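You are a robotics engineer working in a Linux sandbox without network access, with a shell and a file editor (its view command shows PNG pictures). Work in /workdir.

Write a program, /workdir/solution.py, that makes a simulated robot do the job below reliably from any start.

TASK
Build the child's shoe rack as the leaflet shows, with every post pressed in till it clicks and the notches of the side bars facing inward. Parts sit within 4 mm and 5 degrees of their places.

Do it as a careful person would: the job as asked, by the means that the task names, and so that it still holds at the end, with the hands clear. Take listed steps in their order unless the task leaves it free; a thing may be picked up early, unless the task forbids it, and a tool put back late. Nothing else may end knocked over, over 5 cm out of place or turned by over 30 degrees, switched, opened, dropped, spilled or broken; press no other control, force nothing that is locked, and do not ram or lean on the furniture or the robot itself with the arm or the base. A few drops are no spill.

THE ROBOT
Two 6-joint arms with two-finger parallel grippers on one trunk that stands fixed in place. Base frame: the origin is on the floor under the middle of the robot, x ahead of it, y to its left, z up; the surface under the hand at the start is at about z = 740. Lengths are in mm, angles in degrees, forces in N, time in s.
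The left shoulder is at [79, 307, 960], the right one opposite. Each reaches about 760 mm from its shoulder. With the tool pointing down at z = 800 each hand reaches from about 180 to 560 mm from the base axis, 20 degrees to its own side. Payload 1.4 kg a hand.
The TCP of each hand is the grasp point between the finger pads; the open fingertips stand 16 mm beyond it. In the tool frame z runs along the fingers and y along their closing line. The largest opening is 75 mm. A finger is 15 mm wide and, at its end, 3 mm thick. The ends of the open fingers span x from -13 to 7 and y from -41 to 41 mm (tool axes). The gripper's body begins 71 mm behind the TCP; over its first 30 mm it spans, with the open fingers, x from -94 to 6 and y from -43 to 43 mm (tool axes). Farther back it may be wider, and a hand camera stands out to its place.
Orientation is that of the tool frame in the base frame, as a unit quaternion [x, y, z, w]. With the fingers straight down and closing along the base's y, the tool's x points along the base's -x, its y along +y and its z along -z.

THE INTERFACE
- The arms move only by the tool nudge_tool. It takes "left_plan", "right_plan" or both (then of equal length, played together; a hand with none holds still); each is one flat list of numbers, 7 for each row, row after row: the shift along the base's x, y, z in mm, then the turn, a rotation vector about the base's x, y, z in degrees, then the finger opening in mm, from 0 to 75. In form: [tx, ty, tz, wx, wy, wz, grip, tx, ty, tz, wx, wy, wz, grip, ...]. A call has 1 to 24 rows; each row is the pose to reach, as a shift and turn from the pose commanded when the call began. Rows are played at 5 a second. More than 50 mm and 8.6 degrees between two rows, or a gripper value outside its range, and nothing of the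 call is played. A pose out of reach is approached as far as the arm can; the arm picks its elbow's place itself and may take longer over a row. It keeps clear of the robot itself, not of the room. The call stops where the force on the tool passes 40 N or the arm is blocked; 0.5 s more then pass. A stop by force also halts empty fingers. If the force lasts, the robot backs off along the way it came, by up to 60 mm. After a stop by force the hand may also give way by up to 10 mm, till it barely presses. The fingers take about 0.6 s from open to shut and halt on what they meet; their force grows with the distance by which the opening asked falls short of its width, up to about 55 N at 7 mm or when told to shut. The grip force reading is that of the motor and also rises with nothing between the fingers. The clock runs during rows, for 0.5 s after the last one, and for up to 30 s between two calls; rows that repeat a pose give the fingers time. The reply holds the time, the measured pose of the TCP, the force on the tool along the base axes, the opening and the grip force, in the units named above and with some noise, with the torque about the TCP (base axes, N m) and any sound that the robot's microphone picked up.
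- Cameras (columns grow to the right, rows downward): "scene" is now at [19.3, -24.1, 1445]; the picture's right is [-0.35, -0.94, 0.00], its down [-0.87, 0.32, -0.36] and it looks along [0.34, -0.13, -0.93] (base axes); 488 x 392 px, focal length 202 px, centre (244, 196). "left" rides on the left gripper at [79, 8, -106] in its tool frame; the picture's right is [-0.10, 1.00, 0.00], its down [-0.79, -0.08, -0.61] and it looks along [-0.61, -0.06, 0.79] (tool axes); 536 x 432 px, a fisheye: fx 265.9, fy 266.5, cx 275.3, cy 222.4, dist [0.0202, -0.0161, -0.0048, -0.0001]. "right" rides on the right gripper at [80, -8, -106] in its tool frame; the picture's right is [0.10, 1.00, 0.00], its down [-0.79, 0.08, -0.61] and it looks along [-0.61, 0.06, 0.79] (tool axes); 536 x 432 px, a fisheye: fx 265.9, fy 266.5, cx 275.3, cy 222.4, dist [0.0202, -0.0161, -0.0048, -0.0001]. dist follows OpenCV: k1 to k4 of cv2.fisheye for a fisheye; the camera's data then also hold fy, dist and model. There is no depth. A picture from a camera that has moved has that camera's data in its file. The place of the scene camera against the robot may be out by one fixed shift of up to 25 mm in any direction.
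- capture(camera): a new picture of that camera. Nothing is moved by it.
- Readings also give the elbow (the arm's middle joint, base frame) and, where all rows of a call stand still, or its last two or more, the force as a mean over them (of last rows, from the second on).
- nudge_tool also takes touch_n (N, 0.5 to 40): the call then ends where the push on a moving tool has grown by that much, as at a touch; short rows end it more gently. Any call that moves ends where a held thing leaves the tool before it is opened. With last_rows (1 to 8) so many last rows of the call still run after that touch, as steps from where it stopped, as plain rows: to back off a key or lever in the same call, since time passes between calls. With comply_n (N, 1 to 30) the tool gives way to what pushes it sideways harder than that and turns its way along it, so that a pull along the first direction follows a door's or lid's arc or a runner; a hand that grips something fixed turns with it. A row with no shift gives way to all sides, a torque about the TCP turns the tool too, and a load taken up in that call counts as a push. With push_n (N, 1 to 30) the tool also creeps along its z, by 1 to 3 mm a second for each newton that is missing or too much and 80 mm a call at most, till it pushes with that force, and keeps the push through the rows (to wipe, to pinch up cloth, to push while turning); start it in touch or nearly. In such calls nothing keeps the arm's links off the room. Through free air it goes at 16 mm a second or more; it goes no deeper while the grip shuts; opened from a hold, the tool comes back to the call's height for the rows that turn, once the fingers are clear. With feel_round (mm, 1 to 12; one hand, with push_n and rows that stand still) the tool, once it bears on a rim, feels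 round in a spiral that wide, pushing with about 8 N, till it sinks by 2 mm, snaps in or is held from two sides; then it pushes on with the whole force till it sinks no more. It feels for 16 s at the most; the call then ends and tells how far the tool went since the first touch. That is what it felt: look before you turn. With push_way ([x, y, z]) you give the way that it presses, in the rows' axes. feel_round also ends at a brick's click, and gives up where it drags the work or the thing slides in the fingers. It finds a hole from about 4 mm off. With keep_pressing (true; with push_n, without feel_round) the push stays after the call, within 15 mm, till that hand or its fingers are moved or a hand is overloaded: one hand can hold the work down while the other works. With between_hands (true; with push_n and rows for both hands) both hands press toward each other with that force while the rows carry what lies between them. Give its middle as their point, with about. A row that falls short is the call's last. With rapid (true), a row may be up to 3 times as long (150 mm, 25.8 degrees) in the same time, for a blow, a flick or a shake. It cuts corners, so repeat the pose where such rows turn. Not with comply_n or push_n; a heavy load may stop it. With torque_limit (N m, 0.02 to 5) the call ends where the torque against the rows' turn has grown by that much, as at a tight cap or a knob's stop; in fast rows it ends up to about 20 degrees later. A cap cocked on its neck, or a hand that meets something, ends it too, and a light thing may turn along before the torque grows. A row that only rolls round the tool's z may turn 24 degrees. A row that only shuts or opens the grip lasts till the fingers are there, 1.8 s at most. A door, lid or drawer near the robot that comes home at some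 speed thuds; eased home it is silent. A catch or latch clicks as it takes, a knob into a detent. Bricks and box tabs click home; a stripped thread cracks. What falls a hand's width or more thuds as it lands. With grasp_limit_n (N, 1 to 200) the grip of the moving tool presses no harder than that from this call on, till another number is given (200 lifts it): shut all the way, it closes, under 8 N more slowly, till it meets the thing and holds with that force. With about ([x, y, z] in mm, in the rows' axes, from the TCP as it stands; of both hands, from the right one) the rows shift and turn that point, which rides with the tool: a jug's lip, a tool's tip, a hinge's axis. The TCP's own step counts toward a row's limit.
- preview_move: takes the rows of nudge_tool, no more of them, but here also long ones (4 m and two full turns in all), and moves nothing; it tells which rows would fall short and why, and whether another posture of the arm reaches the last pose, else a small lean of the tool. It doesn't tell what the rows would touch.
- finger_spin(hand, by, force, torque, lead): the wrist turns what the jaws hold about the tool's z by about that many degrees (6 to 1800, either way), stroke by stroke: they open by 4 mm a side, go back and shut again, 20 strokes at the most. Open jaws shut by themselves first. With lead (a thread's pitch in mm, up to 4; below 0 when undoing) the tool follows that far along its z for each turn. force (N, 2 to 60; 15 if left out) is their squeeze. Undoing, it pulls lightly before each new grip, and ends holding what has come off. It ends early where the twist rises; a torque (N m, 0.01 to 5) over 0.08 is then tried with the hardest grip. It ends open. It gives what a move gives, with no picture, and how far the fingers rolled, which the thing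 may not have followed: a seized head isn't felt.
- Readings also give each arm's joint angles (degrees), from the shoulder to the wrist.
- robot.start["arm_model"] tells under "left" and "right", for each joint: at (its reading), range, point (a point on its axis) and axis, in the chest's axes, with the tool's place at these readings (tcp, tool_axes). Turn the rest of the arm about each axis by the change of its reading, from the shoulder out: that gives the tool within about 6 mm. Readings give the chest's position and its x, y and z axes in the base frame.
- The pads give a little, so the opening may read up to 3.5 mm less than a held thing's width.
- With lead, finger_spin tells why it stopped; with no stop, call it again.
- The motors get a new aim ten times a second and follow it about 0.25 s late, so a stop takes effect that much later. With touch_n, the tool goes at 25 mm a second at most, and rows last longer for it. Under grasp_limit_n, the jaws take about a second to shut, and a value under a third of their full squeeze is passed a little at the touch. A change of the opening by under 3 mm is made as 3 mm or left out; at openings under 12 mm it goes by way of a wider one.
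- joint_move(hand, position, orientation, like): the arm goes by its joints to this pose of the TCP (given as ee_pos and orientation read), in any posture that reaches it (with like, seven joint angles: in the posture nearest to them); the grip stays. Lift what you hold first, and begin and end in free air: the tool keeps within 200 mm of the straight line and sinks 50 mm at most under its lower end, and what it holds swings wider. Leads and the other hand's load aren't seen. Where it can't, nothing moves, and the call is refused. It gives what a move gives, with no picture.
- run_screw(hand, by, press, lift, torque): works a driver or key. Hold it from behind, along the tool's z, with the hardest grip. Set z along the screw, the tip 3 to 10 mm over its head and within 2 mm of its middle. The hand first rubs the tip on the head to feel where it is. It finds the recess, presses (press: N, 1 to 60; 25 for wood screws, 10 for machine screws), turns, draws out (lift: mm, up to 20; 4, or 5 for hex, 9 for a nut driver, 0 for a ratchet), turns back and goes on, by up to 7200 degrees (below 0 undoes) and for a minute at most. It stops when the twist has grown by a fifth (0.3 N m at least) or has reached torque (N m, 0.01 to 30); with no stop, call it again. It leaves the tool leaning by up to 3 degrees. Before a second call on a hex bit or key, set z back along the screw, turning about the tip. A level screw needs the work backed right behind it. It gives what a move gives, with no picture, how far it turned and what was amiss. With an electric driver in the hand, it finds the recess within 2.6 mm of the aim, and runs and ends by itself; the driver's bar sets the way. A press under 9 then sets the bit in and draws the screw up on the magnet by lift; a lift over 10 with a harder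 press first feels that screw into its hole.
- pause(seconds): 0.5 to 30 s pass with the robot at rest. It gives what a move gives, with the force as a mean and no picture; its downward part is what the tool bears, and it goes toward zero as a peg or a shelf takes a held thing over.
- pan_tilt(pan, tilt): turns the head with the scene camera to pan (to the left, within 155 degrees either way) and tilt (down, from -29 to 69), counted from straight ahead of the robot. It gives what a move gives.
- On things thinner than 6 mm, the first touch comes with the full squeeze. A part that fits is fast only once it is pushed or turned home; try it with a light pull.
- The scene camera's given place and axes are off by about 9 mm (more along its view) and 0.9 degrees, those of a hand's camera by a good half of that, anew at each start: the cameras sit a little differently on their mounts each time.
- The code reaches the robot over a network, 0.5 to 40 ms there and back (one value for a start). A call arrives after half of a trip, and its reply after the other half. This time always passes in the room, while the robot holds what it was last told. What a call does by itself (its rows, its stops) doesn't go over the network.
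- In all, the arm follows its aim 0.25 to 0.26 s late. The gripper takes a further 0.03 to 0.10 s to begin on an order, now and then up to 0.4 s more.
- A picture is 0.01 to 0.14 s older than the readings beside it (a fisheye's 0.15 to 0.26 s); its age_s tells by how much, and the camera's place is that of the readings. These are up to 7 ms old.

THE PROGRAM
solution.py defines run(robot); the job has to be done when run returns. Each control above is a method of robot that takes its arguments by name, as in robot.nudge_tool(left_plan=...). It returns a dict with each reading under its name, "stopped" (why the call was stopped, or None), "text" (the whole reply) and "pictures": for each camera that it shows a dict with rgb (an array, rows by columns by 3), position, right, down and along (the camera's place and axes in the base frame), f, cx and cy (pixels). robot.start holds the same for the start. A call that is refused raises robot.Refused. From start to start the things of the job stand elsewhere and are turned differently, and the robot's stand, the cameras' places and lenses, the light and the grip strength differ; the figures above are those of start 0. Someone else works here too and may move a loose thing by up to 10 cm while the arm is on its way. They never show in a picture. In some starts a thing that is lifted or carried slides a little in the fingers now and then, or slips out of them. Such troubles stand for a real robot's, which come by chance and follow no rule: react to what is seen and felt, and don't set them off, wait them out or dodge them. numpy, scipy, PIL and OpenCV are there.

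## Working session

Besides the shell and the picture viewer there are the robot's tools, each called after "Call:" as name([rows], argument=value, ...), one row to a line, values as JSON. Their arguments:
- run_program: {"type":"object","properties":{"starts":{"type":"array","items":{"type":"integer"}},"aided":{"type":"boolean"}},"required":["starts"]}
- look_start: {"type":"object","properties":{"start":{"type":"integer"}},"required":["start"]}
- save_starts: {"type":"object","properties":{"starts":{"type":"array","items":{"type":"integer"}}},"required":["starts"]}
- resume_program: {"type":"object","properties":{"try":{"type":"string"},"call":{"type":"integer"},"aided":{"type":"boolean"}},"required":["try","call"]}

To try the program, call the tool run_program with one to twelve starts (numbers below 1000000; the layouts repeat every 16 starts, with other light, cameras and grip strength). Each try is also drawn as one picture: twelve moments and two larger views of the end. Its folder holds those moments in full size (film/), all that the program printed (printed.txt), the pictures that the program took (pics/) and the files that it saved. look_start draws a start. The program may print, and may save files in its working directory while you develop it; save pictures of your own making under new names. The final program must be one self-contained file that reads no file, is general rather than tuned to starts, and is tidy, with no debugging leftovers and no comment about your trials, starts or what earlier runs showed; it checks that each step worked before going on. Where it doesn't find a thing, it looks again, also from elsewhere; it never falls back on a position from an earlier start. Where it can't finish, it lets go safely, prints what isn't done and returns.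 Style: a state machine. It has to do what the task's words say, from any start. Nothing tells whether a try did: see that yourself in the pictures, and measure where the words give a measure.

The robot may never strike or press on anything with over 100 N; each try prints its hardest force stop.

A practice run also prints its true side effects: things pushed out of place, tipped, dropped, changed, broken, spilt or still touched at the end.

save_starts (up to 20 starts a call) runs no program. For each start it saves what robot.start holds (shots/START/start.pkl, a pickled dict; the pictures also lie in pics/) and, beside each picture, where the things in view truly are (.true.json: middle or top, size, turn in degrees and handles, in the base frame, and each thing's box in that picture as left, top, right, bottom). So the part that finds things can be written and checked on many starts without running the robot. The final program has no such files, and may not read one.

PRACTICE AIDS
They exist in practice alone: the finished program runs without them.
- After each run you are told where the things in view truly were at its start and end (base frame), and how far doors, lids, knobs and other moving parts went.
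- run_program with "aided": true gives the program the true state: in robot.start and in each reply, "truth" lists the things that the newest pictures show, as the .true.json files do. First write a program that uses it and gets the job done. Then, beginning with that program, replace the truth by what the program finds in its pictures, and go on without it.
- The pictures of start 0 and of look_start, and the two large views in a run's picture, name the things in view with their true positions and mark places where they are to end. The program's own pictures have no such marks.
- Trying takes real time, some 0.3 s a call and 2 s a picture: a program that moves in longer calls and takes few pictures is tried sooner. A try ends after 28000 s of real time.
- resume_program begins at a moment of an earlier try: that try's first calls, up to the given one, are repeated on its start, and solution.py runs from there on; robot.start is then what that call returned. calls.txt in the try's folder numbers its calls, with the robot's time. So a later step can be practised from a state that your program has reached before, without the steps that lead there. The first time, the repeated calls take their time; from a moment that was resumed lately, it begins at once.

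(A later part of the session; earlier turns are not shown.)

```bash
cd /workdir && cat > dev/t133.py <<'E'
from common import *
for st in sys.argv[1:]:
    f=folder('32.'+st); L=open(f+'/trace.txt').read().split('\n'); print('==',st)
    P=lambda l: np.array([float(x) for x in re.search(r'rows \[([^\]]*)\]',l).group(1).split()])
    for i,l in enumerate(L):
        m=re.match(r'#(\d+) lay: (\w+ middle) rail.*array\(\[([^\]]*)\]\)\)',l)
        if not m: continue
        j=next(k for k in range(i+1,len(L)) if L[k].startswith('#')); B=L[i:j]
        lk=[x for x in B if 'look #' in x]
        hv=[k for k,x in enumerate(B) if 'hovered' in x]
        if not lk or not hv or len(B)<hv[0]+5: continue
        n=int(re.search(r'#(\d+)',lk[0]).group(1)); job=snap('32.'+st,n); b=job.belief; T=b.where(job.move.part)
        tr=min((x for x in truth_of(f,n) if x['name']=='rack rail'),key=lambda x:norm(T[:3,3]-x['centre']))
        e=re.search(r'shelf \[([^\]]*)\]; rail \[([^\]]*)\]',lk[0]); d=np.array(e.group(2).split(),float)-np.array(e.group(1).split(),float)
        k=hv[0]; h=[x for x in B[:k] if 'rows' in x][-1]; R=[x for x in B[k:] if 'rows' in x]
        print(m.group(2),'err',d.round(0),'tilt bel %.1f'%(np.arccos(abs(T[2,2]))/DEG),'true',tr.get('tilt'),'tx %.1f'%b.tool(job.move.hand)[1,0],'lag %.1f'%(P(R[0])-P(h)+26.5)[2],'slide %.1f'%(P(R[1])-P(R[0]))[1],[x.strip() for x in B if 'height' in x][:1],'T' if any('TROUBLE' in x for x in B) else '')
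E
python dev/t133.py 198 214 201 202 203 204 206 207 208 209
```

```text
== 198
lower middle err [-3. -6. 12.] tilt bel 87.2 true 7 tx -0.9 lag 7.1 slide -4.3 ['height 11.7'] T
lower middle err [-3. -5. 12.] tilt bel 87.1 true 7 tx -0.9 lag 4.2 slide -3.6 ['height 10.9'] 
lower middle err [ 1. -2.  1.] tilt bel 87.1 true 10 tx -0.9 lag 7.0 slide -11.7 ['height 8.3'] 
lower middle err [-0.  1.  6.] tilt bel 87.2 true 9 tx 1.0 lag -1.6 slide -8.5 ['height 11.6'] T
lower middle err [1. 1. 2.] tilt bel 87.1 true 10 tx 1.0 lag 1.8 slide -12.4 ['height 9.9'] 
== 214
lower middle err [-2. -6. 13.] tilt bel 87.1 true 8 tx -0.9 lag 7.1 slide -4.0 ['height 13.7'] T
lower middle err [-2. -6. 13.] tilt bel 86.9 true 9 tx -0.9 lag 11.6 slide -8.1 ['height 18.7'] T
lower middle err [ 0. -2.  5.] tilt bel 87.4 true 8 tx -0.9 lag 1.0 slide -7.2 ['height 11.3'] T
lower middle err [-0. -3.  4.] tilt bel 87.0 true 8 tx -0.9 lag 0.9 slide -6.4 ['height 7.9'] 
upper middle err [-8. -1. 11.] tilt bel 87.2 true 51 tx -1.0 lag 19.2 slide -7.7 ['height 24.4'] T
upper middle err [-10.   0.  11.] tilt bel 86.9 true 50 tx -1.0 lag 15.5 slide -7.1 ['height 23.4'] T
upper middle err [-2. -0.  4.] tilt bel 87.3 true 50 tx -1.0 lag 6.7 slide -10.7 ['height 14.1'] T
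upper middle err [ 2. -0. -0.] tilt bel 86.8 true 50 tx -1.0 lag 6.1 slide -11.0 ['height 10.2'] 
== 201
lower middle err [-3. -3. 13.] tilt bel 86.9 true 8 tx -1.0 lag 5.4 slide -9.8 ['height 12.7'] T
lower middle err [-2. -4. 13.] tilt bel 86.8 true 8 tx -1.0 lag 9.3 slide -11.3 ['height 12.1'] T
lower middle err [-1. -3. 12.] tilt bel 86.9 true 8 tx -1.0 lag 6.0 slide -8.3 ['height 17.6'] T
lower middle err [-1. -0.  3.] tilt bel 86.7 true 24 tx 1.0 lag -0.1 slide -6.8 ['height 3.7'] 
upper middle err [-4. -3. 10.] tilt bel 87.1 true 37 tx -1.0 lag 7.0 slide -10.7 ['height 11.8'] T
upper middle err [-5. -4. 11.] tilt bel 86.9 true 36 tx -1.0 lag 5.3 slide -8.9 ['height 11.8'] T
upper middle err [-4. -4. 10.] tilt bel 86.6 true 37 tx -1.0 lag 5.9 slide -10.2 ['height 7.9'] 
== 202
lower middle err [-3. -2. 13.] tilt bel 87.2 true 7 tx -1.0 lag 8.7 slide -11.0 ['height 11.4'] T
lower middle err [-3. -3. 12.] tilt bel 86.8 true 7 tx -1.0 lag 9.0 slide -11.4 ['height 11.4'] T
lower middle err [-2. -3. 11.] tilt bel 87.0 true 7 tx -1.0 lag 3.5 slide -4.9 ['height 2.0'] 
lower middle err [ 1. -3.  0.] tilt bel 86.9 true 11 tx -0.9 lag -0.3 slide -7.6 ['height 6.7'] 
lower middle err [ 1. -2.  0.] tilt bel 87.4 true 33 tx 1.0 lag 11.3 slide -10.4 ['height 21.9'] T
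lower middle err [2. 4. 2.] tilt bel 86.8 true 49 tx -0.9 lag -0.4 slide -1.9 ['height 9.0'] 
lower middle err [2. 1. 1.] tilt bel 86.7 true 48 tx -0.9 lag 1.6 slide -6.3 ['height 7.8'] 
== 203
lower middle err [-1. -3. 14.] tilt bel 87.0 true 6 tx -0.9 lag 8.9 slide -11.5 ['height 13.2'] T
lower middle err [-2. -2. 12.] tilt bel 87.0 true 25 tx 0.9 lag 9.6 slide -1.5 ['height 19.1'] T
lower middle err [ 1. -4.  5.] tilt bel 85.1 true 8 tx -0.9 lag 0.1 slide -3.9 ['height 4.7'] 
lower middle err [0. 0. 2.] tilt bel 86.9 true 7 tx -0.8 lag 7.5 slide -8.1 ['height 10.5'] 
lower middle err [1. 2. 1.] tilt bel 87.1 true 9 tx -0.9 lag 0.2 slide -8.1 ['height 8.8'] 
lower middle err [0. 0. 4.] tilt bel 87.2 true 41 tx -0.9 lag 13.7 slide -0.7 ['height 24.0'] T
lower middle err [ 0. -0.  4.] tilt bel 86.9 true 41 tx -0.9 lag 10.2 slide -3.0 ['height 20.8'] T
lower middle err [ 3.  1. -6.] tilt bel 86.7 true 41 tx -0.9 lag 4.3 slide -7.0 ['height 12.2'] T
== 204
lower middle err [-1. -2. 13.] tilt bel 86.8 true 7 tx -1.0 lag 9.5 slide -8.5 ['height 11.7'] T
lower middle err [-2. -2. 12.] tilt bel 87.1 true 6 tx -1.0 lag 7.7 slide -11.3 ['height 11.4'] T
lower middle err [-2. -2. 12.] tilt bel 87.1 true 6 tx -1.0 lag 7.6 slide -7.9 ['height 17.1'] T
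lower middle err [-0. -1.  5.] tilt bel 87.2 true 6 tx -1.0 lag 0.6 slide -4.0 ['height 4.1'] 
upper middle err [-2. -3. 11.] tilt bel 86.9 true 38 tx -1.0 lag 8.8 slide -10.0 ['height 11.6'] T
upper middle err [-2. -3. 11.] tilt bel 87.1 true 39 tx -1.0 lag 8.6 slide -10.1 ['height 11.7'] T
upper middle err [-2. -2. 10.] tilt bel 87.0 true 39 tx -1.0 lag 7.5 slide -10.2 ['height 17.1'] T
upper middle err [ 1. -3.  4.] tilt bel 87.0 true 53 tx -1.0 lag 6.0 slide -9.4 ['height 4.5'] 
== 206
lower middle err [-2. -2. 13.] tilt bel 86.9 true 8 tx -1.0 lag 8.4 slide -9.8 ['height 12.9'] T
lower middle err [-2. -2. 13.] tilt bel 87.1 true 8 tx -1.0 lag 10.5 slide -12.1 ['height 13.2'] T
lower middle err [-2. -2. 11.] tilt bel 87.3 true 7 tx -1.0 lag 5.2 slide -4.2 ['height 9.0'] 
lower middle err [1. 0. 1.] tilt bel 86.8 true 6 tx -1.0 lag 2.4 slide -9.5 ['height 8.9'] 
lower middle err [0. 1. 0.] tilt bel 87.5 true 9 tx 1.0 lag 0.9 slide -9.8 ['height 7.9'] 
upper middle err [-4. -7. 10.] tilt bel 86.7 true 24 tx -0.9 lag 6.1 slide -10.4 ['height 17.7'] T
upper middle err [-4. -6. 10.] tilt bel 87.2 true 23 tx -0.9 lag 6.6 slide -9.8 ['height 9.6'] 
== 207
lower middle err [-1. -3. 14.] tilt bel 86.6 true 6 tx -1.0 lag 9.1 slide -7.2 ['height 19.5'] T
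lower middle err [-2. -4. 13.] tilt bel 87.1 true 6 tx -1.0 lag 8.6 slide -9.6 ['height 12.2'] T
lower middle err [-1. -3. 12.] tilt bel 86.8 true 6 tx -1.0 lag 4.0 slide -6.0 ['height 4.0'] 
lower middle err [ 1. -1.  1.] tilt bel 87.0 true 10 tx -0.9 lag -0.8 slide -8.5 ['height 6.9'] 
upper middle err [ 1. -5. 12.] tilt bel 87.0 true 22 tx -0.9 lag 7.9 slide -11.1 ['height 19.0'] T
upper middle err [ 1. -6. 12.] tilt bel 86.9 true 22 tx -0.9 lag 7.6 slide -9.6 ['height 19.2'] T
upper middle err [ 2. -2.  3.] tilt bel 87.1 true 22 tx -0.9 lag 1.3 slide -12.6 ['height 4.5'] 
== 208
lower middle err [ 1. -2. 14.] tilt bel 87.2 true 7 tx -1.0 lag 9.3 slide -12.4 ['height 13.0'] T
lower middle err [ 1. -1. 13.] tilt bel 86.7 true 8 tx -1.0 lag 8.8 slide -10.7 ['height 12.7'] T
lower middle err [-2. -2. 10.] tilt bel 86.9 true 7 tx -1.0 lag 3.4 slide -3.7 ['height -0.4'] 
lower middle err [ 1. -1. -1.] tilt bel 86.9 true 9 tx -0.9 lag -2.0 slide -6.5 ['height 6.9'] 
lower middle err [2. 1. 1.] tilt bel 86.6 true 7 tx -1.0 lag 0.0 slide -10.4 ['height 7.5'] 
lower middle err [ 1.  1. -0.] tilt bel 87.0 true 8 tx -0.9 lag -1.3 slide -6.4 ['height 6.3'] 
== 209
lower middle err [ 0. -6. 11.] tilt bel 87.4 true 8 tx -0.9 lag 6.4 slide -5.2 ['height 12.5'] T
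lower middle err [-2. -9. 12.] tilt bel 86.8 true 8 tx -0.9 lag 4.5 slide -6.4 ['height 9.9'] 
lower middle err [-0. -0. -1.] tilt bel 86.4 true 20 tx -1.0 lag 3.7 slide -12.0 ['height 5.3'] 
lower middle err [1. 3. 0.] tilt bel 87.0 true 26 tx 1.0 lag 1.5 slide -3.1 ['height 6.3'] 
```

```bash
cd /workdir && cat > dev/t134.py <<'E'
import glob,re,sys,numpy as np
np.set_printoptions(precision=1,suppress=True,linewidth=150)
P=lambda l: np.array([float(x) for x in re.search(r'rows \[([^\]]*)\]',l).group(1).split()])
out=[]
for f in sorted(glob.glob('/workdir/runs/0[23]*/trace.txt')):
    r=int(f.split('/')[3][:3])
    if r<26: continue
    L=open(f).read().split('\n')
    for i,l in enumerate(L):
        m=re.match(r'#(\d+) lay: (\w+ \w+) rail',l)
        if not m or r==32 and ('far' not in l): continue
        j=next(k for k in range(i+1,len(L)) if L[k].startswith('#')); B=L[i:j]
        hv=[k for k,x in enumerate(B) if 'hovered' in x]
        if not hv or len(B)<hv[0]+5: continue
        k=hv[0]; h=[x for x in B[:k] if 'rows' in x][-1]; R=[x for x in B[k:] if 'rows' in x]
        hov=np.array(re.search(r'\[([^\]]*)\]',B[k]).group(1).split(),float)
        H=[float(x.split()[1]) for x in B if 'height' in x]
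        out.append(((P(R[0])-P(h))[2]-hov[[2,5]].mean(),(P(R[1])-P(R[0]))[1],H[0] if H else np.nan,f.split('/')[3],m.group(2),m.group(1)))
o=np.array([x[:3] for x in out]); print(len(o)); print(np.nanpercentile(o,[0,1,5,25,50,75,95,99,100],axis=0).T)
for x in out:
    if (x[0]>3.5 or x[2]>6) and x[3]!='031_start102': print('%.1f %.1f %.1f'%x[:3],*x[3:])
E
python dev/t134.py
```

```text
304
[[ -6.3  -3.6  -1.5  -0.3   0.4   1.3   3.9   9.6  12.1]
 [-15.4 -14.6 -13.4 -12.  -11.2 -10.2  -8.9  -7.6  -7.2]
 [ -0.9  -0.6   0.    0.9   1.4   2.1   6.5  19.7  21.4]]
1.0 -8.7 6.7 026_start3 upper near 674
11.5 -10.1 12.4 026_start3 upper far 737
0.4 -11.9 7.3 026_start3 upper far 751
4.0 -9.3 7.6 026_start3 upper middle 769
5.1 -13.3 8.9 028_start20 lower far 265
3.9 -11.3 2.0 028_start28 lower middle 340
6.5 -11.0 6.7 028_start39 upper near 660
5.0 -11.6 3.4 029_start22 lower middle 318
3.7 -11.0 1.5 031_start120 lower middle 266
```

```bash
cd /workdir && head -22 src/a_geometry.py && cat > dev/t132.py <<'E'
from common import *
from scipy.ndimage import median_filter, minimum_filter1d, grey_opening
R=collections.defaultdict(list)
def back(self, view, how):
        def step(lines, places, f=lambda p:p):
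            profile = np.ma.median(lines, 0)
            rise = gaussian_filter1d(f(profile.filled(profile.min())), 2.0, order=1)
            return places[np.argmax(rise >= 0.6 * rise.max()) + 2]
        x, y = self.belief.shelf.pose[:2, 3]
        xs, ys = np.arange(x + 110, x + 340, 2.5), np.arange(y - 330, y + 600, 2.5)
        uv, P = self.from_above(view, 0, xs, ys)
        mask, back = np.ones_like(view.open), inv(self.belief.camera(view.name))
        for thing in self.belief.known():
            view.cover(mask, apply(back @ thing.pose, thing.kind.shape.points), 1)
        light = np.ma.masked_array(sample(view.signal("silver"), uv), ~view.shows(P, mask))
        window = step(light[:, ys > y + 150].T, xs)
        strip = light[(xs > window - LEAFLET_LEAN) & (xs < window - 15)]
        return step(strip[:, ys < y + 130][:, ::-1], ys[ys < y + 130][::-1], how)+8
for f in sorted(glob.glob('/workdir/runs/0[23]*_start*')):
    if int(os.path.basename(f)[:3])<24: continue
    s=sorted(glob.glob(f+'/snaps/state*_choose.pkl'))
    if not s: continue
    try: job=load_obj(s[0])
    except Exception as e: continue
    P=sorted((p for p in glob.glob(f+'/pics/*scene.png')),key=lambda p:int(os.path.basename(p).split('_')[0]))[-1]
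    p=json.load(open(P[:-4]+'.json')); p['rgb']=cv2.imread(P)[:,:,::-1]; v=View('scene',p)
    R[int(f.split('start')[1])%16].append('/'.join('%d'%back(job.sight,v,h) for h in (lambda p:p,lambda p:grey_opening(p,16),lambda p:grey_opening(p,32))))
for k in sorted(R): print(k,' '.join(R[k]))
E
python dev/t132.py
```

```text
"""Builds the child's shoe rack with two soft arms and their hand cameras.

Lengths are in mm, forces in N and angles in radians unless a name or a call says degrees.
Poses are 4 x 4 matrices in the base frame; small changes of pose are twists (shift, turn).
"""
import collections
import contextlib
import functools
import itertools
import re

import cv2
import numpy as np
from scipy.ndimage import gaussian_filter1d, maximum_filter, uniform_filter1d
from scipy.optimize import linear_sum_assignment
from scipy.sparse.csgraph import dijkstra
from scipy.spatial.transform import Rotation

HANDS = ("left", "right")
OTHER = {"left": "right", "right": "left"}
TABLE = 740.0
DEG = np.pi / 180
0 -166/-166/-163 -168/-168/-165 -165/-165/-165 -162/-160/-272 -161/-158/-271 -159/-159/-159
1 26/28/-76 24/24/27 26/26/29 24/24/27
2 -23/-23/-131 -23/-23/-131 -24/-24/-24 -24/-24/-21 -23/-23/-20
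3 -116/-116/-226 -119/-119/-229 -119/-119/-229 -124/-124/-122 -124/-124/-121 -122/-122/-122
4 -69/-69/-179 -74/-74/-71 -69/-69/-66
5 -117/-117/-114 -113/-113/-113 -113/-113/-113 -117/-117/-115 -118/-118/-116 -118/-118/-116 -120/-120/-120
6 24/24/27 24/24/24 24/24/26 26/26/28 25/28/30 26/26/28 21/21/21 21/24/24 28/28/28
7 -66/-66/-66 -65/-65/-65 -66/-66/-64 -70/-70/-68 -64/-64/-61 -65/-65/-63
8 -18/-18/-18 -8/-8/76 78/78/78 -20/-20/-17 86/86/86
9 -3/-3/-3 -8/-8/-5 -9/-9/-6 -13/-13/-115 -5/-5/-103
10 -115/-115/-112 -112/-112/-112 -115/-115/-112 35/35/35
11 -66/-66/-66 -65/-65/-65 -67/-67/-67 -64/-64/-64
12 -29/-29/-29 -26/-26/-23 -29/-29/-29 -21/-21/-131 -27/-27/-24 -25/-25/-25 -30/-30/-28
13 -65/-180/-175 -63/-178/-173 -74/-74/-72 -68/-68/-66
14 -8/-8/-8 -8/-8/-8 -5/-5/-2 -11/-11/-264 -6/-6/-3
15 -13/-13/-13 -14/-14/-14 -16/-16/-16 -13/-13/-11
```

```bash
cd /workdir && python - <<'E'
s=open('dev/t132.py').read()
s=s.replace("f(profile.filled(profile.min()))","f(profile)").replace("f=lambda p:p)","f=lambda p:p.filled(p.min()))")
s=s.replace("(lambda p:p,lambda p:grey_opening(p,16),lambda p:grey_opening(p,32))","(lambda p:p.filled(p.min()),fill)")
s=s.replace("def back(","""def fill(p):
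    i=np.arange(len(p)); m=~np.ma.getmaskarray(p)
    if SHOW: print(np.round(10*p.filled(-1)[:90:2]).astype(int))
    return np.interp(i,i[m],p.compressed())
def back(""").replace("    R[int(","    SHOW=f.endswith(('200','120','start26'))\n    R[int(")
open('dev/t132.py','w').write(s)
E
python dev/t132.py
```

```text
[44 45 45 45 45 45 45 45 45 45 45 45 45 45 45 45 45 45 45 45 45 45 45 45 45 45 45 45 45 45 45 44 44 44 44 44 43 43 43 42 45 48 49 48 48]
[ 44 -10 -10 -10 -10 -10 -10 -10 -10 -10 -10  43  43  43  43  43  43  43  43  44  44  44  44  44  44  44  44  44  44  44  46  48  50  50  50  50  50  50  50  50  50  49  49  48  48]
[-10 -10 -10 -10 -10 -10 -10 -10 -10 -10  42  43  43  44  44  44  44  44  45  45  45  45  45  45  45  45  45  45  45  45  47  48  48  48  48  49  49  49  49  49  48  47  46  46  46]
0 -166/-166 -168/-168 -165/-165 -162/-162 -161/-161 -159/-159
1 26/26 24/24 26/26 24/24
2 -23/-23 -23/-23 -24/-24 -24/-24 -23/-23
3 -116/-116 -119/-119 -119/-119 -124/-124 -124/-124 -122/-122
4 -69/-69 -74/-74 -69/-69
5 -117/-117 -113/-113 -113/-113 -117/-117 -118/-118 -118/-118 -120/-120
6 24/24 24/24 24/24 26/26 25/25 26/26 21/21 21/21 28/28
7 -66/-66 -65/-65 -66/-66 -70/-70 -64/-64 -65/-65
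8 -18/-18 -8/-8 78/-11 -20/-20 86/-10
9 -3/-3 -8/-8 -9/-9 -13/-13 -5/-5
10 -115/-115 -112/-112 -115/-115 35/-111
11 -66/-66 -65/-65 -67/-67 -64/-64
12 -29/-29 -26/-26 -29/-29 -21/-21 -27/-27 -25/-25 -30/-30
13 -65/-65 -63/-63 -74/-74 -68/-68
14 -8/-8 -8/-8 -5/-5 -11/-11 -6/-6
15 -13/-13 -14/-14 -16/-16 -13/-13
```

```bash
cd /workdir && cat > dev/x.py <<'E'
from ed import sub
sub('src/d_sight.py',
'''            rise = gaussian_filter1d(profile.filled(profile.min()), 2.0, order=1)
''','''            profile = np.interp(np.arange(len(places)), np.flatnonzero(~np.ma.getmaskarray(profile)), profile.compressed())
            rise = gaussian_filter1d(profile, 2.0, order=1)
''')
sub('src/e_room.py',
'''    def distance(self, balls, ignore=()):
        """Distance of each ball from the room and from the things that no hand holds, up to FAR."""
        flat = balls.reshape(-1, 4)
        centres, radii = flat[:, :3], flat[:, 3]
        unknown = self.unknown(centres) - radii
        gaps = np.minimum(self.walls(centres), np.maximum(unknown, 3 + 0.06 * unknown) + radii)
''','''    def distances(self, balls, ignore=()):
        """Distance of each ball from the room, and from the things that no hand holds, up to FAR."""
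        flat = balls.reshape(-1, 4)
        centres, radii = flat[:, :3], flat[:, 3]
        unknown, gaps = self.unknown(centres) - radii, np.full(len(flat), np.inf)
        walls = np.minimum(self.walls(centres) - radii, np.maximum(unknown, 3 + 0.06 * unknown))
''',
'''        return np.minimum(gaps - radii, self.FAR).reshape(balls.shape[:-1])
''','''        return np.minimum([walls, gaps - radii], self.FAR).reshape(2, *balls.shape[:-1])
''',
'''    def clearance(self, hand, q, opening, load=None, ignore=(), alone=False):
        """The least distance of the arm from anything, for an array of postures."""
        balls = self.body(hand, q, opening, load)
        gaps = self.distance(balls[..., :-UPPER_ARM, :], ignore).min(-1)
        gaps = np.minimum(gaps, self.own_gap(hand, q, balls))
''','''    def clearances(self, hand, q, opening, load=None, ignore=(), alone=False):
        """The least distance of the arm from the room, from the things and from the robot, for an array of postures."""
        balls = self.body(hand, q, opening, load)
        gaps = self.own_gap(hand, q, balls)
''',
'''            gaps = np.minimum(gaps, ball_gaps(balls, others))
        return gaps
''','''            gaps = np.minimum(gaps, ball_gaps(balls, others))
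        return np.stack([*self.distances(balls[..., :-UPPER_ARM, :], ignore).min(-1), gaps], -1)

    def clearance(self, *args, **kwargs):
        return self.clearances(*args, **kwargs).min(-1)
''',
'''        The shortest way over a net of stops is tested leg by leg, and each leg that is not free is struck out.
''','''        The shortest way over a net of stops is tested leg by leg, and each leg that is not free is struck out.
        Where an end of the way is tight, the way may be as tight near it, but only against the same sort of obstacle.
''',
'''        tight = self.clearance(hand, ends, opening, load)
''','''        tight = self.clearances(hand, ends, opening, load)
''',
'''            needed = np.minimum((tight + 0.7 * apart(q, ends)).min(1) - 3, self.ENOUGH - allowance)
            return self.clearance(hand, q, opening, load) > needed
''','''            needed = np.minimum((tight + 0.7 * apart(q, ends)[..., None]).min(1) - 3, self.ENOUGH - allowance)
            return np.all(self.clearances(hand, q, opening, load) > needed, -1)
''')
sub('src/g_plan.py','''self.room.distance(balls[inside] + [0, 0, 14, 0], [part]).min(1) > 13''','''self.room.distances(balls[inside] + [0, 0, 14, 0], [part]).min((0, 2)) > 13''')
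sub('src/h_job.py',
'''    def height(self):
        """How far the held part is above its seat, on the whole."""
        return -self.misfit(self.move.part, self.belief.shelf.pose @ self.seat.pose)[:, 2].mean()
''','''    def height(self, place=None):
        """How far the held part is above its seat, or another place on the shelf, on the whole."""
        return -self.misfit(self.move.part, self.belief.shelf.pose @ (self.seat.pose if place is None else place))[:, 2].mean()
''',
'''    def mend_grasp(self):
        """A rail that keeps stopping too high has slid toward the fingertips; if allowing for that is no help, it is put down."""
        hand, rail = self.move.hand, self.move.part
        if self.seat.tries % 5 == 0:
            self.arms[hand].withdraw(UP, HOVER)
            self.lay_aside(rail)
        elif self.seat.tries % 5 > 1:
            steepness = max(0.3, -self.belief.tool(hand)[2, 2])
            rail.pose = shifted(rail.pose, min((self.height() - 10.5) / steepness, 12) * UP)

''','',
'''        self.zones, self.reviews = {}, []
''','''        self.zones, self.reviews, self.way_back = {}, [], None
''',
'''        store = move.part.base
        self.belief.hand_to(move.part, move.hand)
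''','''        store = move.part.base
        way_back = move._replace(action="set_down", place=move.part.pose, tool=self.belief.tool(move.hand))
        self.way_back = None if store is self.belief.shelf else way_back
        self.belief.hand_to(move.part, move.hand)
''',
'''        """Stands a bar on the table, to take it anew with another grasp or hand."""
''','''        """Stands a bar on the table, or lays a rail back where it was, to take it anew."""
''',
'''        if self.room.clearance(move.hand, belief.kin[move.hand].inverse(T), move.opening) < -4:
''','''        if part.kind in BARS and self.room.clearance(move.hand, belief.kin[move.hand].inverse(T), move.opening) < -4:
''',
'''        """A rail goes in with one end first and slides to the back of that notch; then it is levelled and centred."""
        seat, arm = self.seat, self.arms[self.move.hand]
        place = shifted(seat.pose, 1.3 * PECKS[max(seat.tries - 1, 0) % len(PECKS)])
''','''        """A rail goes in with one end first and slides to the back of that notch; then it is levelled and centred.

        One that touches too early, or stays too high, has slid in the fingers: it is laid back and taken anew.
        """
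        seat, arm = self.seat, self.arms[self.move.hand]
        may_return = self.way_back and self.way_back.hand == arm.hand and seat.tries % 5 < 3
        place = shifted(seat.pose, [0, (0, 0, 0, 3, -3)[seat.tries % 5], 0])
''',
'''        arm.shove(self.goal(entry, [-12, 0, 0]))
        arm.shove(self.goal(place, [-4, 0, -2]))
        if self.height() > 11:
            self.mend_grasp()
            raise Trouble("the rail doesn't go in")
        touch = (inv(self.belief.shelf.pose) @ self.belief.where(self.move.part) - place)[0, 3]
        arm.shove(self.goal(place, [touch + 2.8, 0, 2]))
        return "secure"
''','''        if self.height(entry) < 4 + seat.tries or not may_return:
            arm.shove(self.goal(entry, [-12, 0, 0]))
            arm.shove(self.goal(place, [-4, 0, -2]))
            if self.height() < 11:
                touch = (inv(self.belief.shelf.pose) @ self.belief.where(self.move.part) - place)[0, 3]
                arm.shove(self.goal(place, [touch + 2.8, 0, 2]))
                return "secure"
        if not may_return:
            raise Trouble("the rail doesn't go in")
        arm.withdraw(UP, HOVER)
        self.move = self.way_back
        return "set_down"
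''')
E
(cd dev && python x.py); grep -n "\.distance(" src/*.py dev/fake.py dev/t75.py | cut -c1-150; sed -i 's/for g in (1,3,5)/for g in (1,)/' dev/t131.py; sed -n '/def discover/,/def back_of_table/p' src/d_sight.py
cat > dev/t135.py <<'E'
from common import *
out=[]
for f in sorted(glob.glob('/workdir/runs/0[23]*_start*')):
    if int(os.path.basename(f)[:3])<24: continue
    s=sorted(glob.glob(f+'/snaps/state*_choose.pkl'))
    if not s: continue
    try: job=load_obj(s[0])
    except Exception as e: continue
    P=sorted((p for p in glob.glob(f+'/pics/*scene.png')),key=lambda p:int(os.path.basename(p).split('_')[0]))[-1]
    p=json.load(open(P[:-4]+'.json')); p['rgb']=cv2.imread(P)[:,:,::-1]; v=View('scene',p)
    d=job.sight.back_of_table(v)+[-8,8]-[job.room.window,job.room.leaflet_end]
    if abs(d).max()>3.5: print(f[-13:],d)
E
python dev/t135.py
```

```text
src/d_sight.py:572:        return any(np.mean(t.kind.solid.distance(apply(inv(self.belief.where(t)), points)) < 4) > 0.15
src/e_room.py:66:                gaps[near] = np.minimum(gaps[near], kind.solid.distance(apply(inv(T), centres[near])))
    def discover(self, view, depths):
        """Looks, between two values of x, for the things that have no pose or have twice not been found at it."""
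        belief = self.belief
        for kind in [SHELF] if view.name == "scene" else [SHELF, *BARS, BLOCK, HOLDER, POST, RAIL]:
            store = next((t for t in belief.of(*STORES) if STORES[t.kind][0] is kind), None)
            if store and store.pose is None:
                continue
            if store:
                self.restock(view, store)
            missing = [t for t in belief.of(kind) if t.pose is None
                       or (t.misses > 1 and not (t.base or t.hand or kind in STORES))]
            if not missing:
                continue
            deepest = depths[1] - (20 if kind in BARS else 50)
            places = [place for place in self.candidates(view, missing[0], depths) if place[0] < deepest]
            finds = [self.locate(view, missing[0], *place) for place in places]
            least = 0.65 if kind.width else self.least_share(missing[0])
            for _, fit, T, doubt in sorted((f for f in finds if f[0] > least), key=lambda f: -f[0]):
                if not missing or self.taken(missing[0], belief.camera(view.name) @ fit.pose):
                    continue
                thing = missing[0]
                belief.put(thing, T, doubt)
                belief.observe_thing(view.name, thing, fit)
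                thing.side = 0.0
                if kind not in STORES or self.stock(view, thing):
                    self.follow_all(view, belief.group(missing.pop(0)))

    def shows_in(self, view, part, T):
        """The share of a part's outline that the picture shows at T; None if too little would be in view."""
        X = inv(self.belief.camera(view.name)) @ T
        fit = self.fit(view, part.kind, X, spread(1, 0.3), self.surroundings(view.name, [part]))
        return fit.share if fit and fit.count > 20 else None

    def stock(self, view, store):
        """Fills the post block or the rail holder; where the picture doesn't show the parts, it was something else."""
        belief, (kind, slots, doubt) = self.belief, STORES[store.kind]
        for part, slot in zip(belief.of(kind), slots):
            belief.put(part, store.pose @ slot, doubt, store)
        shares = [share for part in belief.of(kind) if (share := self.shows_in(view, part, part.pose)) is not None]
        if len(shares) < 4 or np.median(shares) < 0.45:
            for thing in belief.group(store):
                belief.lose(thing)
        return store.pose is not None

    def restock(self, view, store):
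        """Looks for missing posts or rails in the free places of their store. A post seen there is not lying about."""
        kind, slots, doubt = STORES[store.kind]
        for T in store.pose @ np.array(slots):
            astray = [t for t in self.belief.of(kind) if t.pose is None or kind is POST and not (t.base or t.hand)]
            part = min(astray, key=lambda t: t.pose is not None, default=None)
            if part and not self.taken(part, T, store) and (self.shows_in(view, part, T) or 0) > 0.7:
                self.belief.put(part, T, doubt, store)

    def taken(self, thing, T, but=None):
        """Whether another thing already fills the place."""
        points = apply(T, thing.kind.balls[:, :3])
        return any(np.mean(t.kind.solid.distance(apply(inv(self.belief.where(t)), points)) < 4) > 0.15
                   for t in self.belief.known() if t is not but and t not in self.belief.group(thing))

    def back_of_table(self, view):
/031_start104 [  0. -90.]
/032_start200 [  0.  -97.5]
/032_start202 [   0.  -147.5]
```

```bash
cd /workdir && for s in 208 198 202; do echo "== $s"; n=$(grep -n "top bar has been moved\|the held thing left\|not closed on the top" runs/032_start$s/trace.txt | head -1 | cut -d: -f1); sed -n "$((n-7)),$((n+22))p" runs/032_start$s/trace.txt | grep -v "choose\|recover\|no hand" | cut -c1-250; done
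```

```text
== 208
#712 pick: left top bar ('left', 6.2, array([230. , 211.4, 762.3]), array([-0.2, -0.4, -0.9]))
      #714 t=1075 left 24 rows [229.9 208.9 815.2] F [-0.7 -0.3  1.9] w 37.7 
      #715 t=1076 left 1 rows [230.1 208.7 815.2] F [-0.1 -0.5  2.3] w 37.7 
    look #716 left 0.3s known 21 sh0:86/269 to13:15/117 ra2:64/58 mi12:97/38 po1:57/14 ra20:69/61 po5:100/51 po3:79/62 po6:107/21 po4:32/25 ra18:45/61 ra17:54/34 | shelf [-1.2 -0.4 -0.3]; top bar [40.2 77.3  0.2]
      #719 t=1080 left 9 rows [232.1 209.1 851.1] F [0.3 0.9 2.3] w 37.7 
    look #720 left 0.8s known 21 sh0:91/341 to13:98/117 mi12:100/85 mi11:27/33 ra2:67/63 po1:68/19 po5:109/57 ra20:66/61 po4:54/15 po3:62/30 po6:95/51 ra18:24/66 po7:96/12 | shelf [-1.4  0.  -0.3]; top bar [-2.3 -2.2  0.2]
  TROUBLE the top bar has been moved
== 198
       seat misfit [-1.1  0.3 -0.9 -1.1  0.3  0.8] unsure z 0.87
#888 pick: right top bar ('right', 2.4, array([337.7,  17.2, 762.8]), array([-0. ,  0.5, -0.9]))
      #890 t=1355 right 19 rows [334.6  26.1 817.7] F [ 0.4 -0.2  2.6] w 37.6 
    look #891 right 0.8s known 20 sh0:51/167 to13:0/119 po1:60/82 mi12:68/22 po3:26/65 po5:85/30 | shelf [ 1.  -7.9 -0.3]; top bar [-63.   -6.1   0.7]
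      #893 t=1360 right 11 rows [337.1  30.6 857.3] F [0.4 0.5 2.7] w 37.6 
    look #894 right 1.3s known 20 sh0:53/215 to13:90/133 mi12:37/70 po1:73/85 po3:47/41 po5:103/57 po10:110/13 | shelf [ 1.  -7.9 -0.3]; top bar [ 1.4 -5.4  0.2]
  TROUBLE the top bar has been moved
#895 pick: right top bar ('right', 10.5, array([397.2,  42. , 769.7]), array([ 0.3,  0. , -1. ]))
      #897 t=1366 right 15 rows [378.6  59.2 830.3] F [-0.8  0.9  2.2] w 37.6 
    look #898 right 0.9s known 20 sh0:43/267 to13:100/127 po1:31/13 po3:34/22 | shelf [ 0.9 -7.9 -0.3]; top bar [ 1.1 -4.8  0.2]
      #900 t=1370 right 8 rows [399.3  58.  780.4] F [-3. -4.  2.] w 37.6 
      #901 t=1373 right 8 rows [394.   58.3 780. ] F [-3.8 -6.2  1.9] w 37.6 
      #902 t=1375 right 8 rows [394.8  59.4 779.8] F [-4.3 -5.1  3.6] w 37.6 
      #903 t=1376 right 2 rows [398.6  63.4 785.3] F [-2.6 -1.2  3.3] w 0.0 
      #904 t=1377 right 2 rows [398.9  62.  781.5] F [-2.6 -3.8  1.5] w 38.1 
      #905 t=1379 right 7 rows [385.2  65.2 838.6] F [ 2.1  4.3 -0.7] w 38.1 
  TROUBLE the fingers have not closed on the top bar as expected
#905 search: right top bar 
      #907 t=1385 left 23 rows [222.2 205.9 930.3] F [ 2.  -1.4  1.7] w 74.6 
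    look #908 left 1.7s known 21 sh0:63/142 mi12:67/46 mi11:72/94 ra2:64/103 po1:74/96 to14:94/18 po5:104/51 po6:80/64 po3:110/28 po4:51/25 po9:112/33 ra17:26/21 po7:78/28 po10:118/33 po8:100/23 ra15:75/68 to13:94/140 ra19:91/106 | shelf [ 0.4 -9.6 -
== 202
#680 pick: upper far left post ('left', 6.0, array([285.9, 256.4, 765.4]), array([-0.,  0., -1.]))
      #682 t=1054 left 16 rows [293.  252.2 816.2] F [0.6 0.4 1.5] w 37.5 
    look #683 left 0.7s known 20 to14:89/98 sh0:91/57 ra16:109/54 po5:61/59 | shelf [-3.5  2.2 -0.3]; top bar [-3.4  1.5  0.6]
      #685 t=1058 left 9 rows [288.7 252.3 765.1] F [1.1 0.2 2.2] w 37.5 
      #686 t=1060 left 8 rows [291.2 251.8 763.9] F [1.4 0.5 2.3] w 37.5 
      #687 t=1061 left 2 rows [290.9 251.8 763.6] F [1.9 1.2 4.8] w 17.4 
      #689 t=1064 left 6 rows [296.9 251.6 823.3] F [ 0.2 -0.1 -0.2] w 0.0 stopped in row 6 (left hand): the held thing left the tool; the commanded pose is now the measured one
  TROUBLE stopped in row 6 (left hand): the held thing left the tool; the commanded pose is now the measured one
  TROUBLE the top bar has slipped out of the fingers
      #690 t=1065 left 2 rows [297.  251.7 823.3] F [-0.8  0.2  0.9] w 36.0 
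#690 search: upper far left post 
      #692 t=1070 left 23 rows [343.9 158.8 982.2] F [ 0.6  0.6 -2.4] w 75.0 
    look #693 left 1.2s known 20 sh0:74/216 mi11:95/96 to13:98/120 mi12:100/58 ra2:86/22 po1:79/66 po5:33/34 po4:67/33 po7:91/82 po3:68/36 po8:94/21 ra16:79/65 to14:100/123 | shelf [-3.5  2.4 -0.3]; top bar [-5.2  1.7  0.5]
#694 pick: upper far left post ('left', 0.8, array([509.8, 332.6, 845.6]), array([ 0.5, -0. , -0.9]))
      #696 t=1083 left 24 rows [514.6 329.4 907.5] F [-0.2  0.1  2.4] w 36.0 
      #697 t=1084 left 3 rows [516.3 330.1 903.5] F [0.1 0.7 2.4] w 36.0 
    look #698 left 0.7s known 20 to13:99/75 po1:97/39 po10:83/82 po9:96/82 po8:83/82 po7:77/80 | shelf [-3.6  2.4 -0.3]; post [-6.3  3.2 -0.4]
      #700 t=1088 left 9 rows [512.8 330.  845.9] F [ 0.9 -0.4  2.7] w 36.0 
      #701 t=1090 left 8 rows [515.7 330.  849.6] F [-0.1 -0.1  2.6] w 36.0 
      #702 t=1092 left 2 rows [515.2 330.4 848.7] F [-0.4  0.4  2.7] w 14.6 
      #703 t=1094 left 7 rows [515.8 329.7 905.1] F [-1.1  0.9 -2.8] w 14.6 
#703 carry: upper far left post 
#703 fit: upper far left post ('left', 0.9, array([459.7, 106.1, 967.9]), array([ 0.5, -0.1, -0.9]))
      #705 t=1098 left 18 rows [ 464.3   99.3 1017.5] F [ 6.  -1.9  2.5] w 14.6 
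    look #706 left 0.9s known 20 sh0:91/96 to13:98/105 mi11:98/51 mi12:97/58 ra2:89/18 po1:100/26 po10:104/69 po7:90/82 po4:85/24 po8:94/82 po9:97/82 po3:70/24 | shelf [-3.3  2.3 -0.3]; post [-5.1  3.3 -0.8]
```

```bash
cd /workdir && cat > dev/t136.py <<'E'
from common import *
for run,n in (('32.208',720),('32.198',None),('32.202',None)):
    f=folder(run); s=sorted(glob.glob(f+'/snaps/state*_choose.pkl'),key=number)[-1]; job=snap(run,number(s),'choose'); b=job.belief; pl=job.planner; pl.whim=0; pl.shunned=[]
    print(run,number(s),'window',round(job.room.window),round(job.room.leaflet_end),job.room.low,job.room.high)
    for i,t in enumerate(b.things):
        if not t.built and t.kind.width: print('  ',i,t.kind.name,t.hand,None if t.pose is None else (b.where(t)[:3,3].round(),b.where(t)[:3,:3]@t.kind.axis,b.where(t)[:3,2]))
    for bar in job.loose(TOP_BAR):
        H=sorted(pl.holds(bar,'pick'),key=lambda h:h[1].cost)[:4]; print('  holds',[(m.hand,round(m.cost,1)) for g,m in H])
        rows=[]
        for hand in HANDS:
            T=np.array([bar.pose@g.pose for g in BAR_GRASPS]); kin=b.kin[hand]; q=kin.inverse(T); ok=(kin.margin(q)>5)&(T[:,2,2]<-.25)
            for i in np.flatnonzero(ok): rows.append((job.room.clearances(hand,q[i],BAR_GRASPS[i].opening,ignore=[bar],alone=True),hand,i,T[i,:3,3].round(),T[i,:3,2]))
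        for r in sorted(rows,key=lambda r:-r[0].min())[:6]: print('    ',*r)
E
python dev/t136.py; n=$(grep -n "not closed on the top" runs/032_start202/trace.txt | head -1 | cut -d: -f1); sed -n "$((n-9)),$((n+42))p" runs/032_start202/trace.txt | grep -v "choose\|recover\|no hand" | cut -c1-220
```

```text
32.208 721 window 546 -160 [ 137.41 -576.94] [513.13 315.99]
   13 top bar None (array([185., 127., 740.]), array([-0.48, -0.88, -0.  ]), array([ 0., -0.,  1.]))
   17 rail None (array([ 323., -477.,  758.]), array([ 1.  , -0.01, -0.01]), array([ 1.  , -0.01, -0.01]))
   18 rail None (array([ 323., -437.,  758.]), array([ 1.  , -0.01, -0.01]), array([ 1.  , -0.01, -0.01]))
   20 rail None (array([ 412., -114.,  756.]), array([-0.09,  0.99,  0.08]), array([-0.09,  0.99,  0.08]))
  holds [('left', np.float64(inf)), ('left', np.float64(inf)), ('left', np.float64(inf)), ('left', np.float64(inf))]
     [  6.03  45.   -24.43] left 18 [210. 172. 761.] [-0.34 -0.62 -0.71]
     [  2.69 -13.12 -31.  ] left 53 [188. 122. 768.] [-0.53  0.29 -0.8 ]
     [  2.66 -25.36 -32.34] right 53 [188. 122. 768.] [-0.53  0.29 -0.8 ]
     [  1.2  -34.8  -26.11] left 62 [191. 129. 767.] [-0.66 -0.03 -0.75]
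     [  1.68  -0.95 -36.29] left 49 [187. 123. 769.] [-0.38  0.21 -0.9 ]
     [  1.67  -1.63 -36.7 ] right 49 [187. 123. 769.] [-0.38  0.21 -0.9 ]
32.198 909 window 708 22 [ 246.29 -390.71] [712.87 508.37]
   13 top bar None (array([399.,  49., 753.]), array([-0.04, -1.  ,  0.  ]), array([ 1.  , -0.04, -0.  ]))
   15 rail None (array([ 469., -248.,  758.]), array([ 1.  , -0.03, -0.01]), array([ 1.  , -0.03, -0.01]))
   17 rail None (array([ 636., -197.,  746.]), array([0.02, 1.  , 0.  ]), array([0.02, 1.  , 0.  ]))
   19 rail None (array([257., 181., 746.]), array([ 0.03,  1.  , -0.  ]), array([ 0.03,  1.  , -0.  ]))
  holds [('left', np.float64(inf)), ('left', np.float64(inf)), ('left', np.float64(inf)), ('left', np.float64(inf))]
     [  6.41 -18.11 280.7 ] left 98 [422.  98. 762.] [-0. -0. -1.]
     [  5.47 -21.22 254.09] left 91 [420.  69. 763.] [-0.01 -0.26 -0.97]
     [  3.73 -23.32 314.12] right 89 [420.  61. 760.] [ 0.02  0.57 -0.82]
     [  4.28 -23.43 259.25] left 96 [422. 102. 761.] [-0.02 -0.42 -0.91]
     [  4.26 -23.83 294.08] right 81 [417.  -6. 761.] [ 0.02  0.42 -0.91]
     [  3.75 -23.93 272.18] left 104 [419.  34. 760.] [-0.02 -0.57 -0.82]
32.202 966 window 589 36 [ 189.9  -543.93] [548.02 364.91]
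   13 top bar None (array([526.,  -2., 739.]), array([-0.1 , -0.99,  0.  ]), array([-0.,  0.,  1.]))
   16 rail None (array([250.,  25., 747.]), array([-0.33,  0.94, -0.  ]), array([-0.33,  0.94, -0.  ]))
   17 rail None (array([ 534., -382.,  746.]), array([-0.01,  1.  ,  0.  ]), array([-0.01,  1.  ,  0.  ]))
   20 rail None None
  holds [('left', np.float64(inf)), ('left', np.float64(inf)), ('left', np.float64(inf)), ('left', np.float64(inf))]
     [-19.29 -16.42 320.66] right 59 [522.  -7. 767.] [ 0.44  0.3  -0.84]
     [-20.4   10.39 344.11] right 55 [524.  -7. 767.] [ 0.28  0.32 -0.91]
     [-19.09 -20.86 351.45] left 48 [522.   1. 768.] [ 0.44 -0.04 -0.9 ]
     [-21.23 -22.16 345.07] left 56 [525.   4. 767.] [ 0.21 -0.36 -0.91]
     [-18.87 -28.3  340.28] right 47 [522.  -4. 768.] [ 0.44 -0.04 -0.9 ]
     [-20.11 -29.09 317.59] left 60 [523.   4. 767.] [ 0.38 -0.38 -0.84]
#848 pick: right top bar ('left', 20.9, array([348.6, 203.9, 762.6]), array([-0.3,  0. , -0.9]))
      #850 t=1332 left 24 rows [348.3 200.5 813.6] F [1.1 0.9 2. ] w 43.7 stops so far: 1
      #851 t=1333 left 2 rows [348.8 200.  813. ] F [0.6 0.2 2.6] w 43.7 stops so far: 1
    look #852 left 1.0s known 20 to14:90/135 sh0:90/87 mi11:100/17 po1:81/26 po5:67/56 ra16:104/83 | shelf [-3.3  2.8 -0.4]; top bar [-6.3  2.3  0.6]
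      #854 t=1337 left 8 rows [348.9 199.1 761.4] F [-0.3  0.   1.8] w 43.7 stops so far: 1
      #855 t=1339 left 2 rows [348.9 199.4 761.2] F [0.1 0.4 4.1] w 36.3 stops so far: 1
      #856 t=1340 left 2 rows [349.2 199.5 761.9] F [-1.1 -0.5  0.2] w 44.3 stops so far: 1
      #857 t=1342 left 7 rows [353.7 198.2 818.9] F [-1.1  1.3 -2.9] w 44.3 stops so far: 1
  TROUBLE the fingers have not closed on the top bar as expected
#857 search: left top bar 
      #859 t=1345 left 12 rows [221.  257.7 974.5] F [ 2.3 -1.3  2. ] w 75.0 stops so far: 1
    look #860 left 1.4s known 20 sh0:90/106 mi11:77/84 to13:28/32 po1:97/73 po5:84/56 po4:94/44 po8:109/56 ra16:101/56 po10:121/57 to14:89/166 | shelf [-3.2  2.6 -0.4]; top bar [-5.3  2.   0.5]
#861 pick: right top bar ('left', 14.8, array([320.1, 204.4, 762.7]), array([-0.3,  0. , -1. ]))
      #863 t=1356 left 15 rows [324.6 203.6 815.5] F [ 0.3 -0.3  2.2] w 44.0 stops so far: 1
    look #864 left 0.9s known 20 to14:65/156 sh0:69/101 po1:69/13 po5:52/56 ra16:104/89 | shelf [-3.2  2.5 -0.4]; top bar [-5.   2.2  0.5]
      #866 t=1360 left 8 rows [321.5 202.6 761.5] F [-0.7  0.   1.4] w 44.0 stops so far: 1
      #867 t=1362 left 2 rows [321.5 202.7 761.3] F [1.5 0.8 4.4] w 25.4 stops so far: 1
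      #868 t=1363 left 6 rows [325.2 200.9 818.7] F [-0.6  1.  -3. ] w 25.4 stops so far: 1
    look #869 left 0.9s known 20 to14:85/82 sh0:68/117 po1:63/19 po5:52/56 ra16:103/91 | shelf [-3.2  2.5 -0.4]; top bar [-3.6 -0.6  1.2]
#870 carry: right top bar 
#870 hand_over: right top bar ('left', 10.7, array([ 388. ,  -25.3, 1122.3]), array([ 0.7, -0.5, -0.5]))
      #872 t=1377 left 23 rows [ 381.5  -26.4 1128.7] F [-0.2  0.7 -2.7] w 25.4 stops so far: 1
    look #873 left 1.0s known 20 to14:84/81 to13:83/69 mi11:95/38 po10:113/84 | shelf [-3.3  2.5 -0.4]; top bar [-0.6  0.9  2.1]
      #876 t=1384 right 24 rows [ 356.8 -135.1 1111.5] F [ 2.3 -1.5  0.5] w 47.7 stops so far: 1
      #877 t=1386 right 7 rows [ 356.2 -107.6 1110.5] F [ 0.1 -1.7  1.2] w 47.7 stops so far: 1
    look #878 right 0.3s known 20 to14:72/100 mi11:76/41 po1:96/25 po10:108/84 po8:58/70 | shelf [-3.3  2.5 -0.4]; top bar [-0.1  0.1  0.5]
  TROUBLE the top bar has been moved
#879 carry: right top bar 
#879 hand_over: right top bar ('left', 22.7, array([ 382.9,   -0.7, 1180.7]), array([ 0.6, -0.5, -0.6]))
      #881 t=1397 right 23 rows [ 295.9 -468.4 1018.9] F [-2.  3. -4.] w 47.7 stops so far: 1
      #883 t=1399 left 7 rows [ 386.5  -10.8 1185.2] F [-3.7  2.6 -6.7] w 25.4 stops so far: 1
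    look #884 left 0.2s known 20 to14:80/61 to13:85/61 po10:100/49 | shelf [-3.4  2.7 -0.4]; top bar [-3.9  0.3 -1.6]
      #887 t=1405 right 22 rows [ 335.2  -80.7 1144.3] F [-2.8 -2.6 -2.7] w 47.7 stops so far: 1
    look #888 right 0.2s known 20 to14:71/104 po10:118/32 | shelf [-3.4  2.7 -0.4]; top bar [-0.5 -0.2  1.7]
      #890 t=1409 right 8 rows [ 363.7  -34.6 1142.8] F [-3.3 -1.9 -1.5] w 47.7 stops so far: 1
      #891 t=1411 right 8 rows [ 365.4  -33.7 1144.8] F [-2.6 -2.8 -2. ] w 47.7 stops so far: 1
      #892 t=1412 right 2 rows [ 366.1  -33.5 1145.3] F [-2.4 -2.6 -0.9] w 17.7 stops so far: 1
      #893 t=1413 left 2 rows [ 387.3  -10.3 1187.2] F [-2.8  2.  -4.5] w 56.4 stops so far: 1
      #894 t=1415 left 6 rows [ 353.5   19.5 1225.2] F [-1.  -1.  -2.9] w 56.4 stops so far: 1
#894 carry: right top bar 
#894 set_down: right top bar ('right', 11.9, array([253.5, 221.1, 762.5]), array([ 0. ,  0.5, -0.9]))
      #896 t=1423 right 24 rows [247.  157.9 851.7] F [-3.  -6.1  0.4] w 17.7 stops so far: 1
      #897 t=1425 right 8 rows [256.3 222.5 824. ] F [ 0.9 -1.4  1.1] w 17.7 stops so far: 1
    look #898 right 0.7s known 20 to14:98/46 po1:92/62 ra16:19/20 | shelf [-3.4  2.7 -0.4]; top bar [-6.6 -1.3  6.1]
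      #900 t=1429 right 9 rows [254.4 228.6 775.2] F [1.3 0.7 1.4] w 17.7 stops so far: 1
      #901 t=1430 right 2 rows [254.9 228.6 774.3] F [1.8 0.1 1.6] w 45.6 stops so far: 1
```

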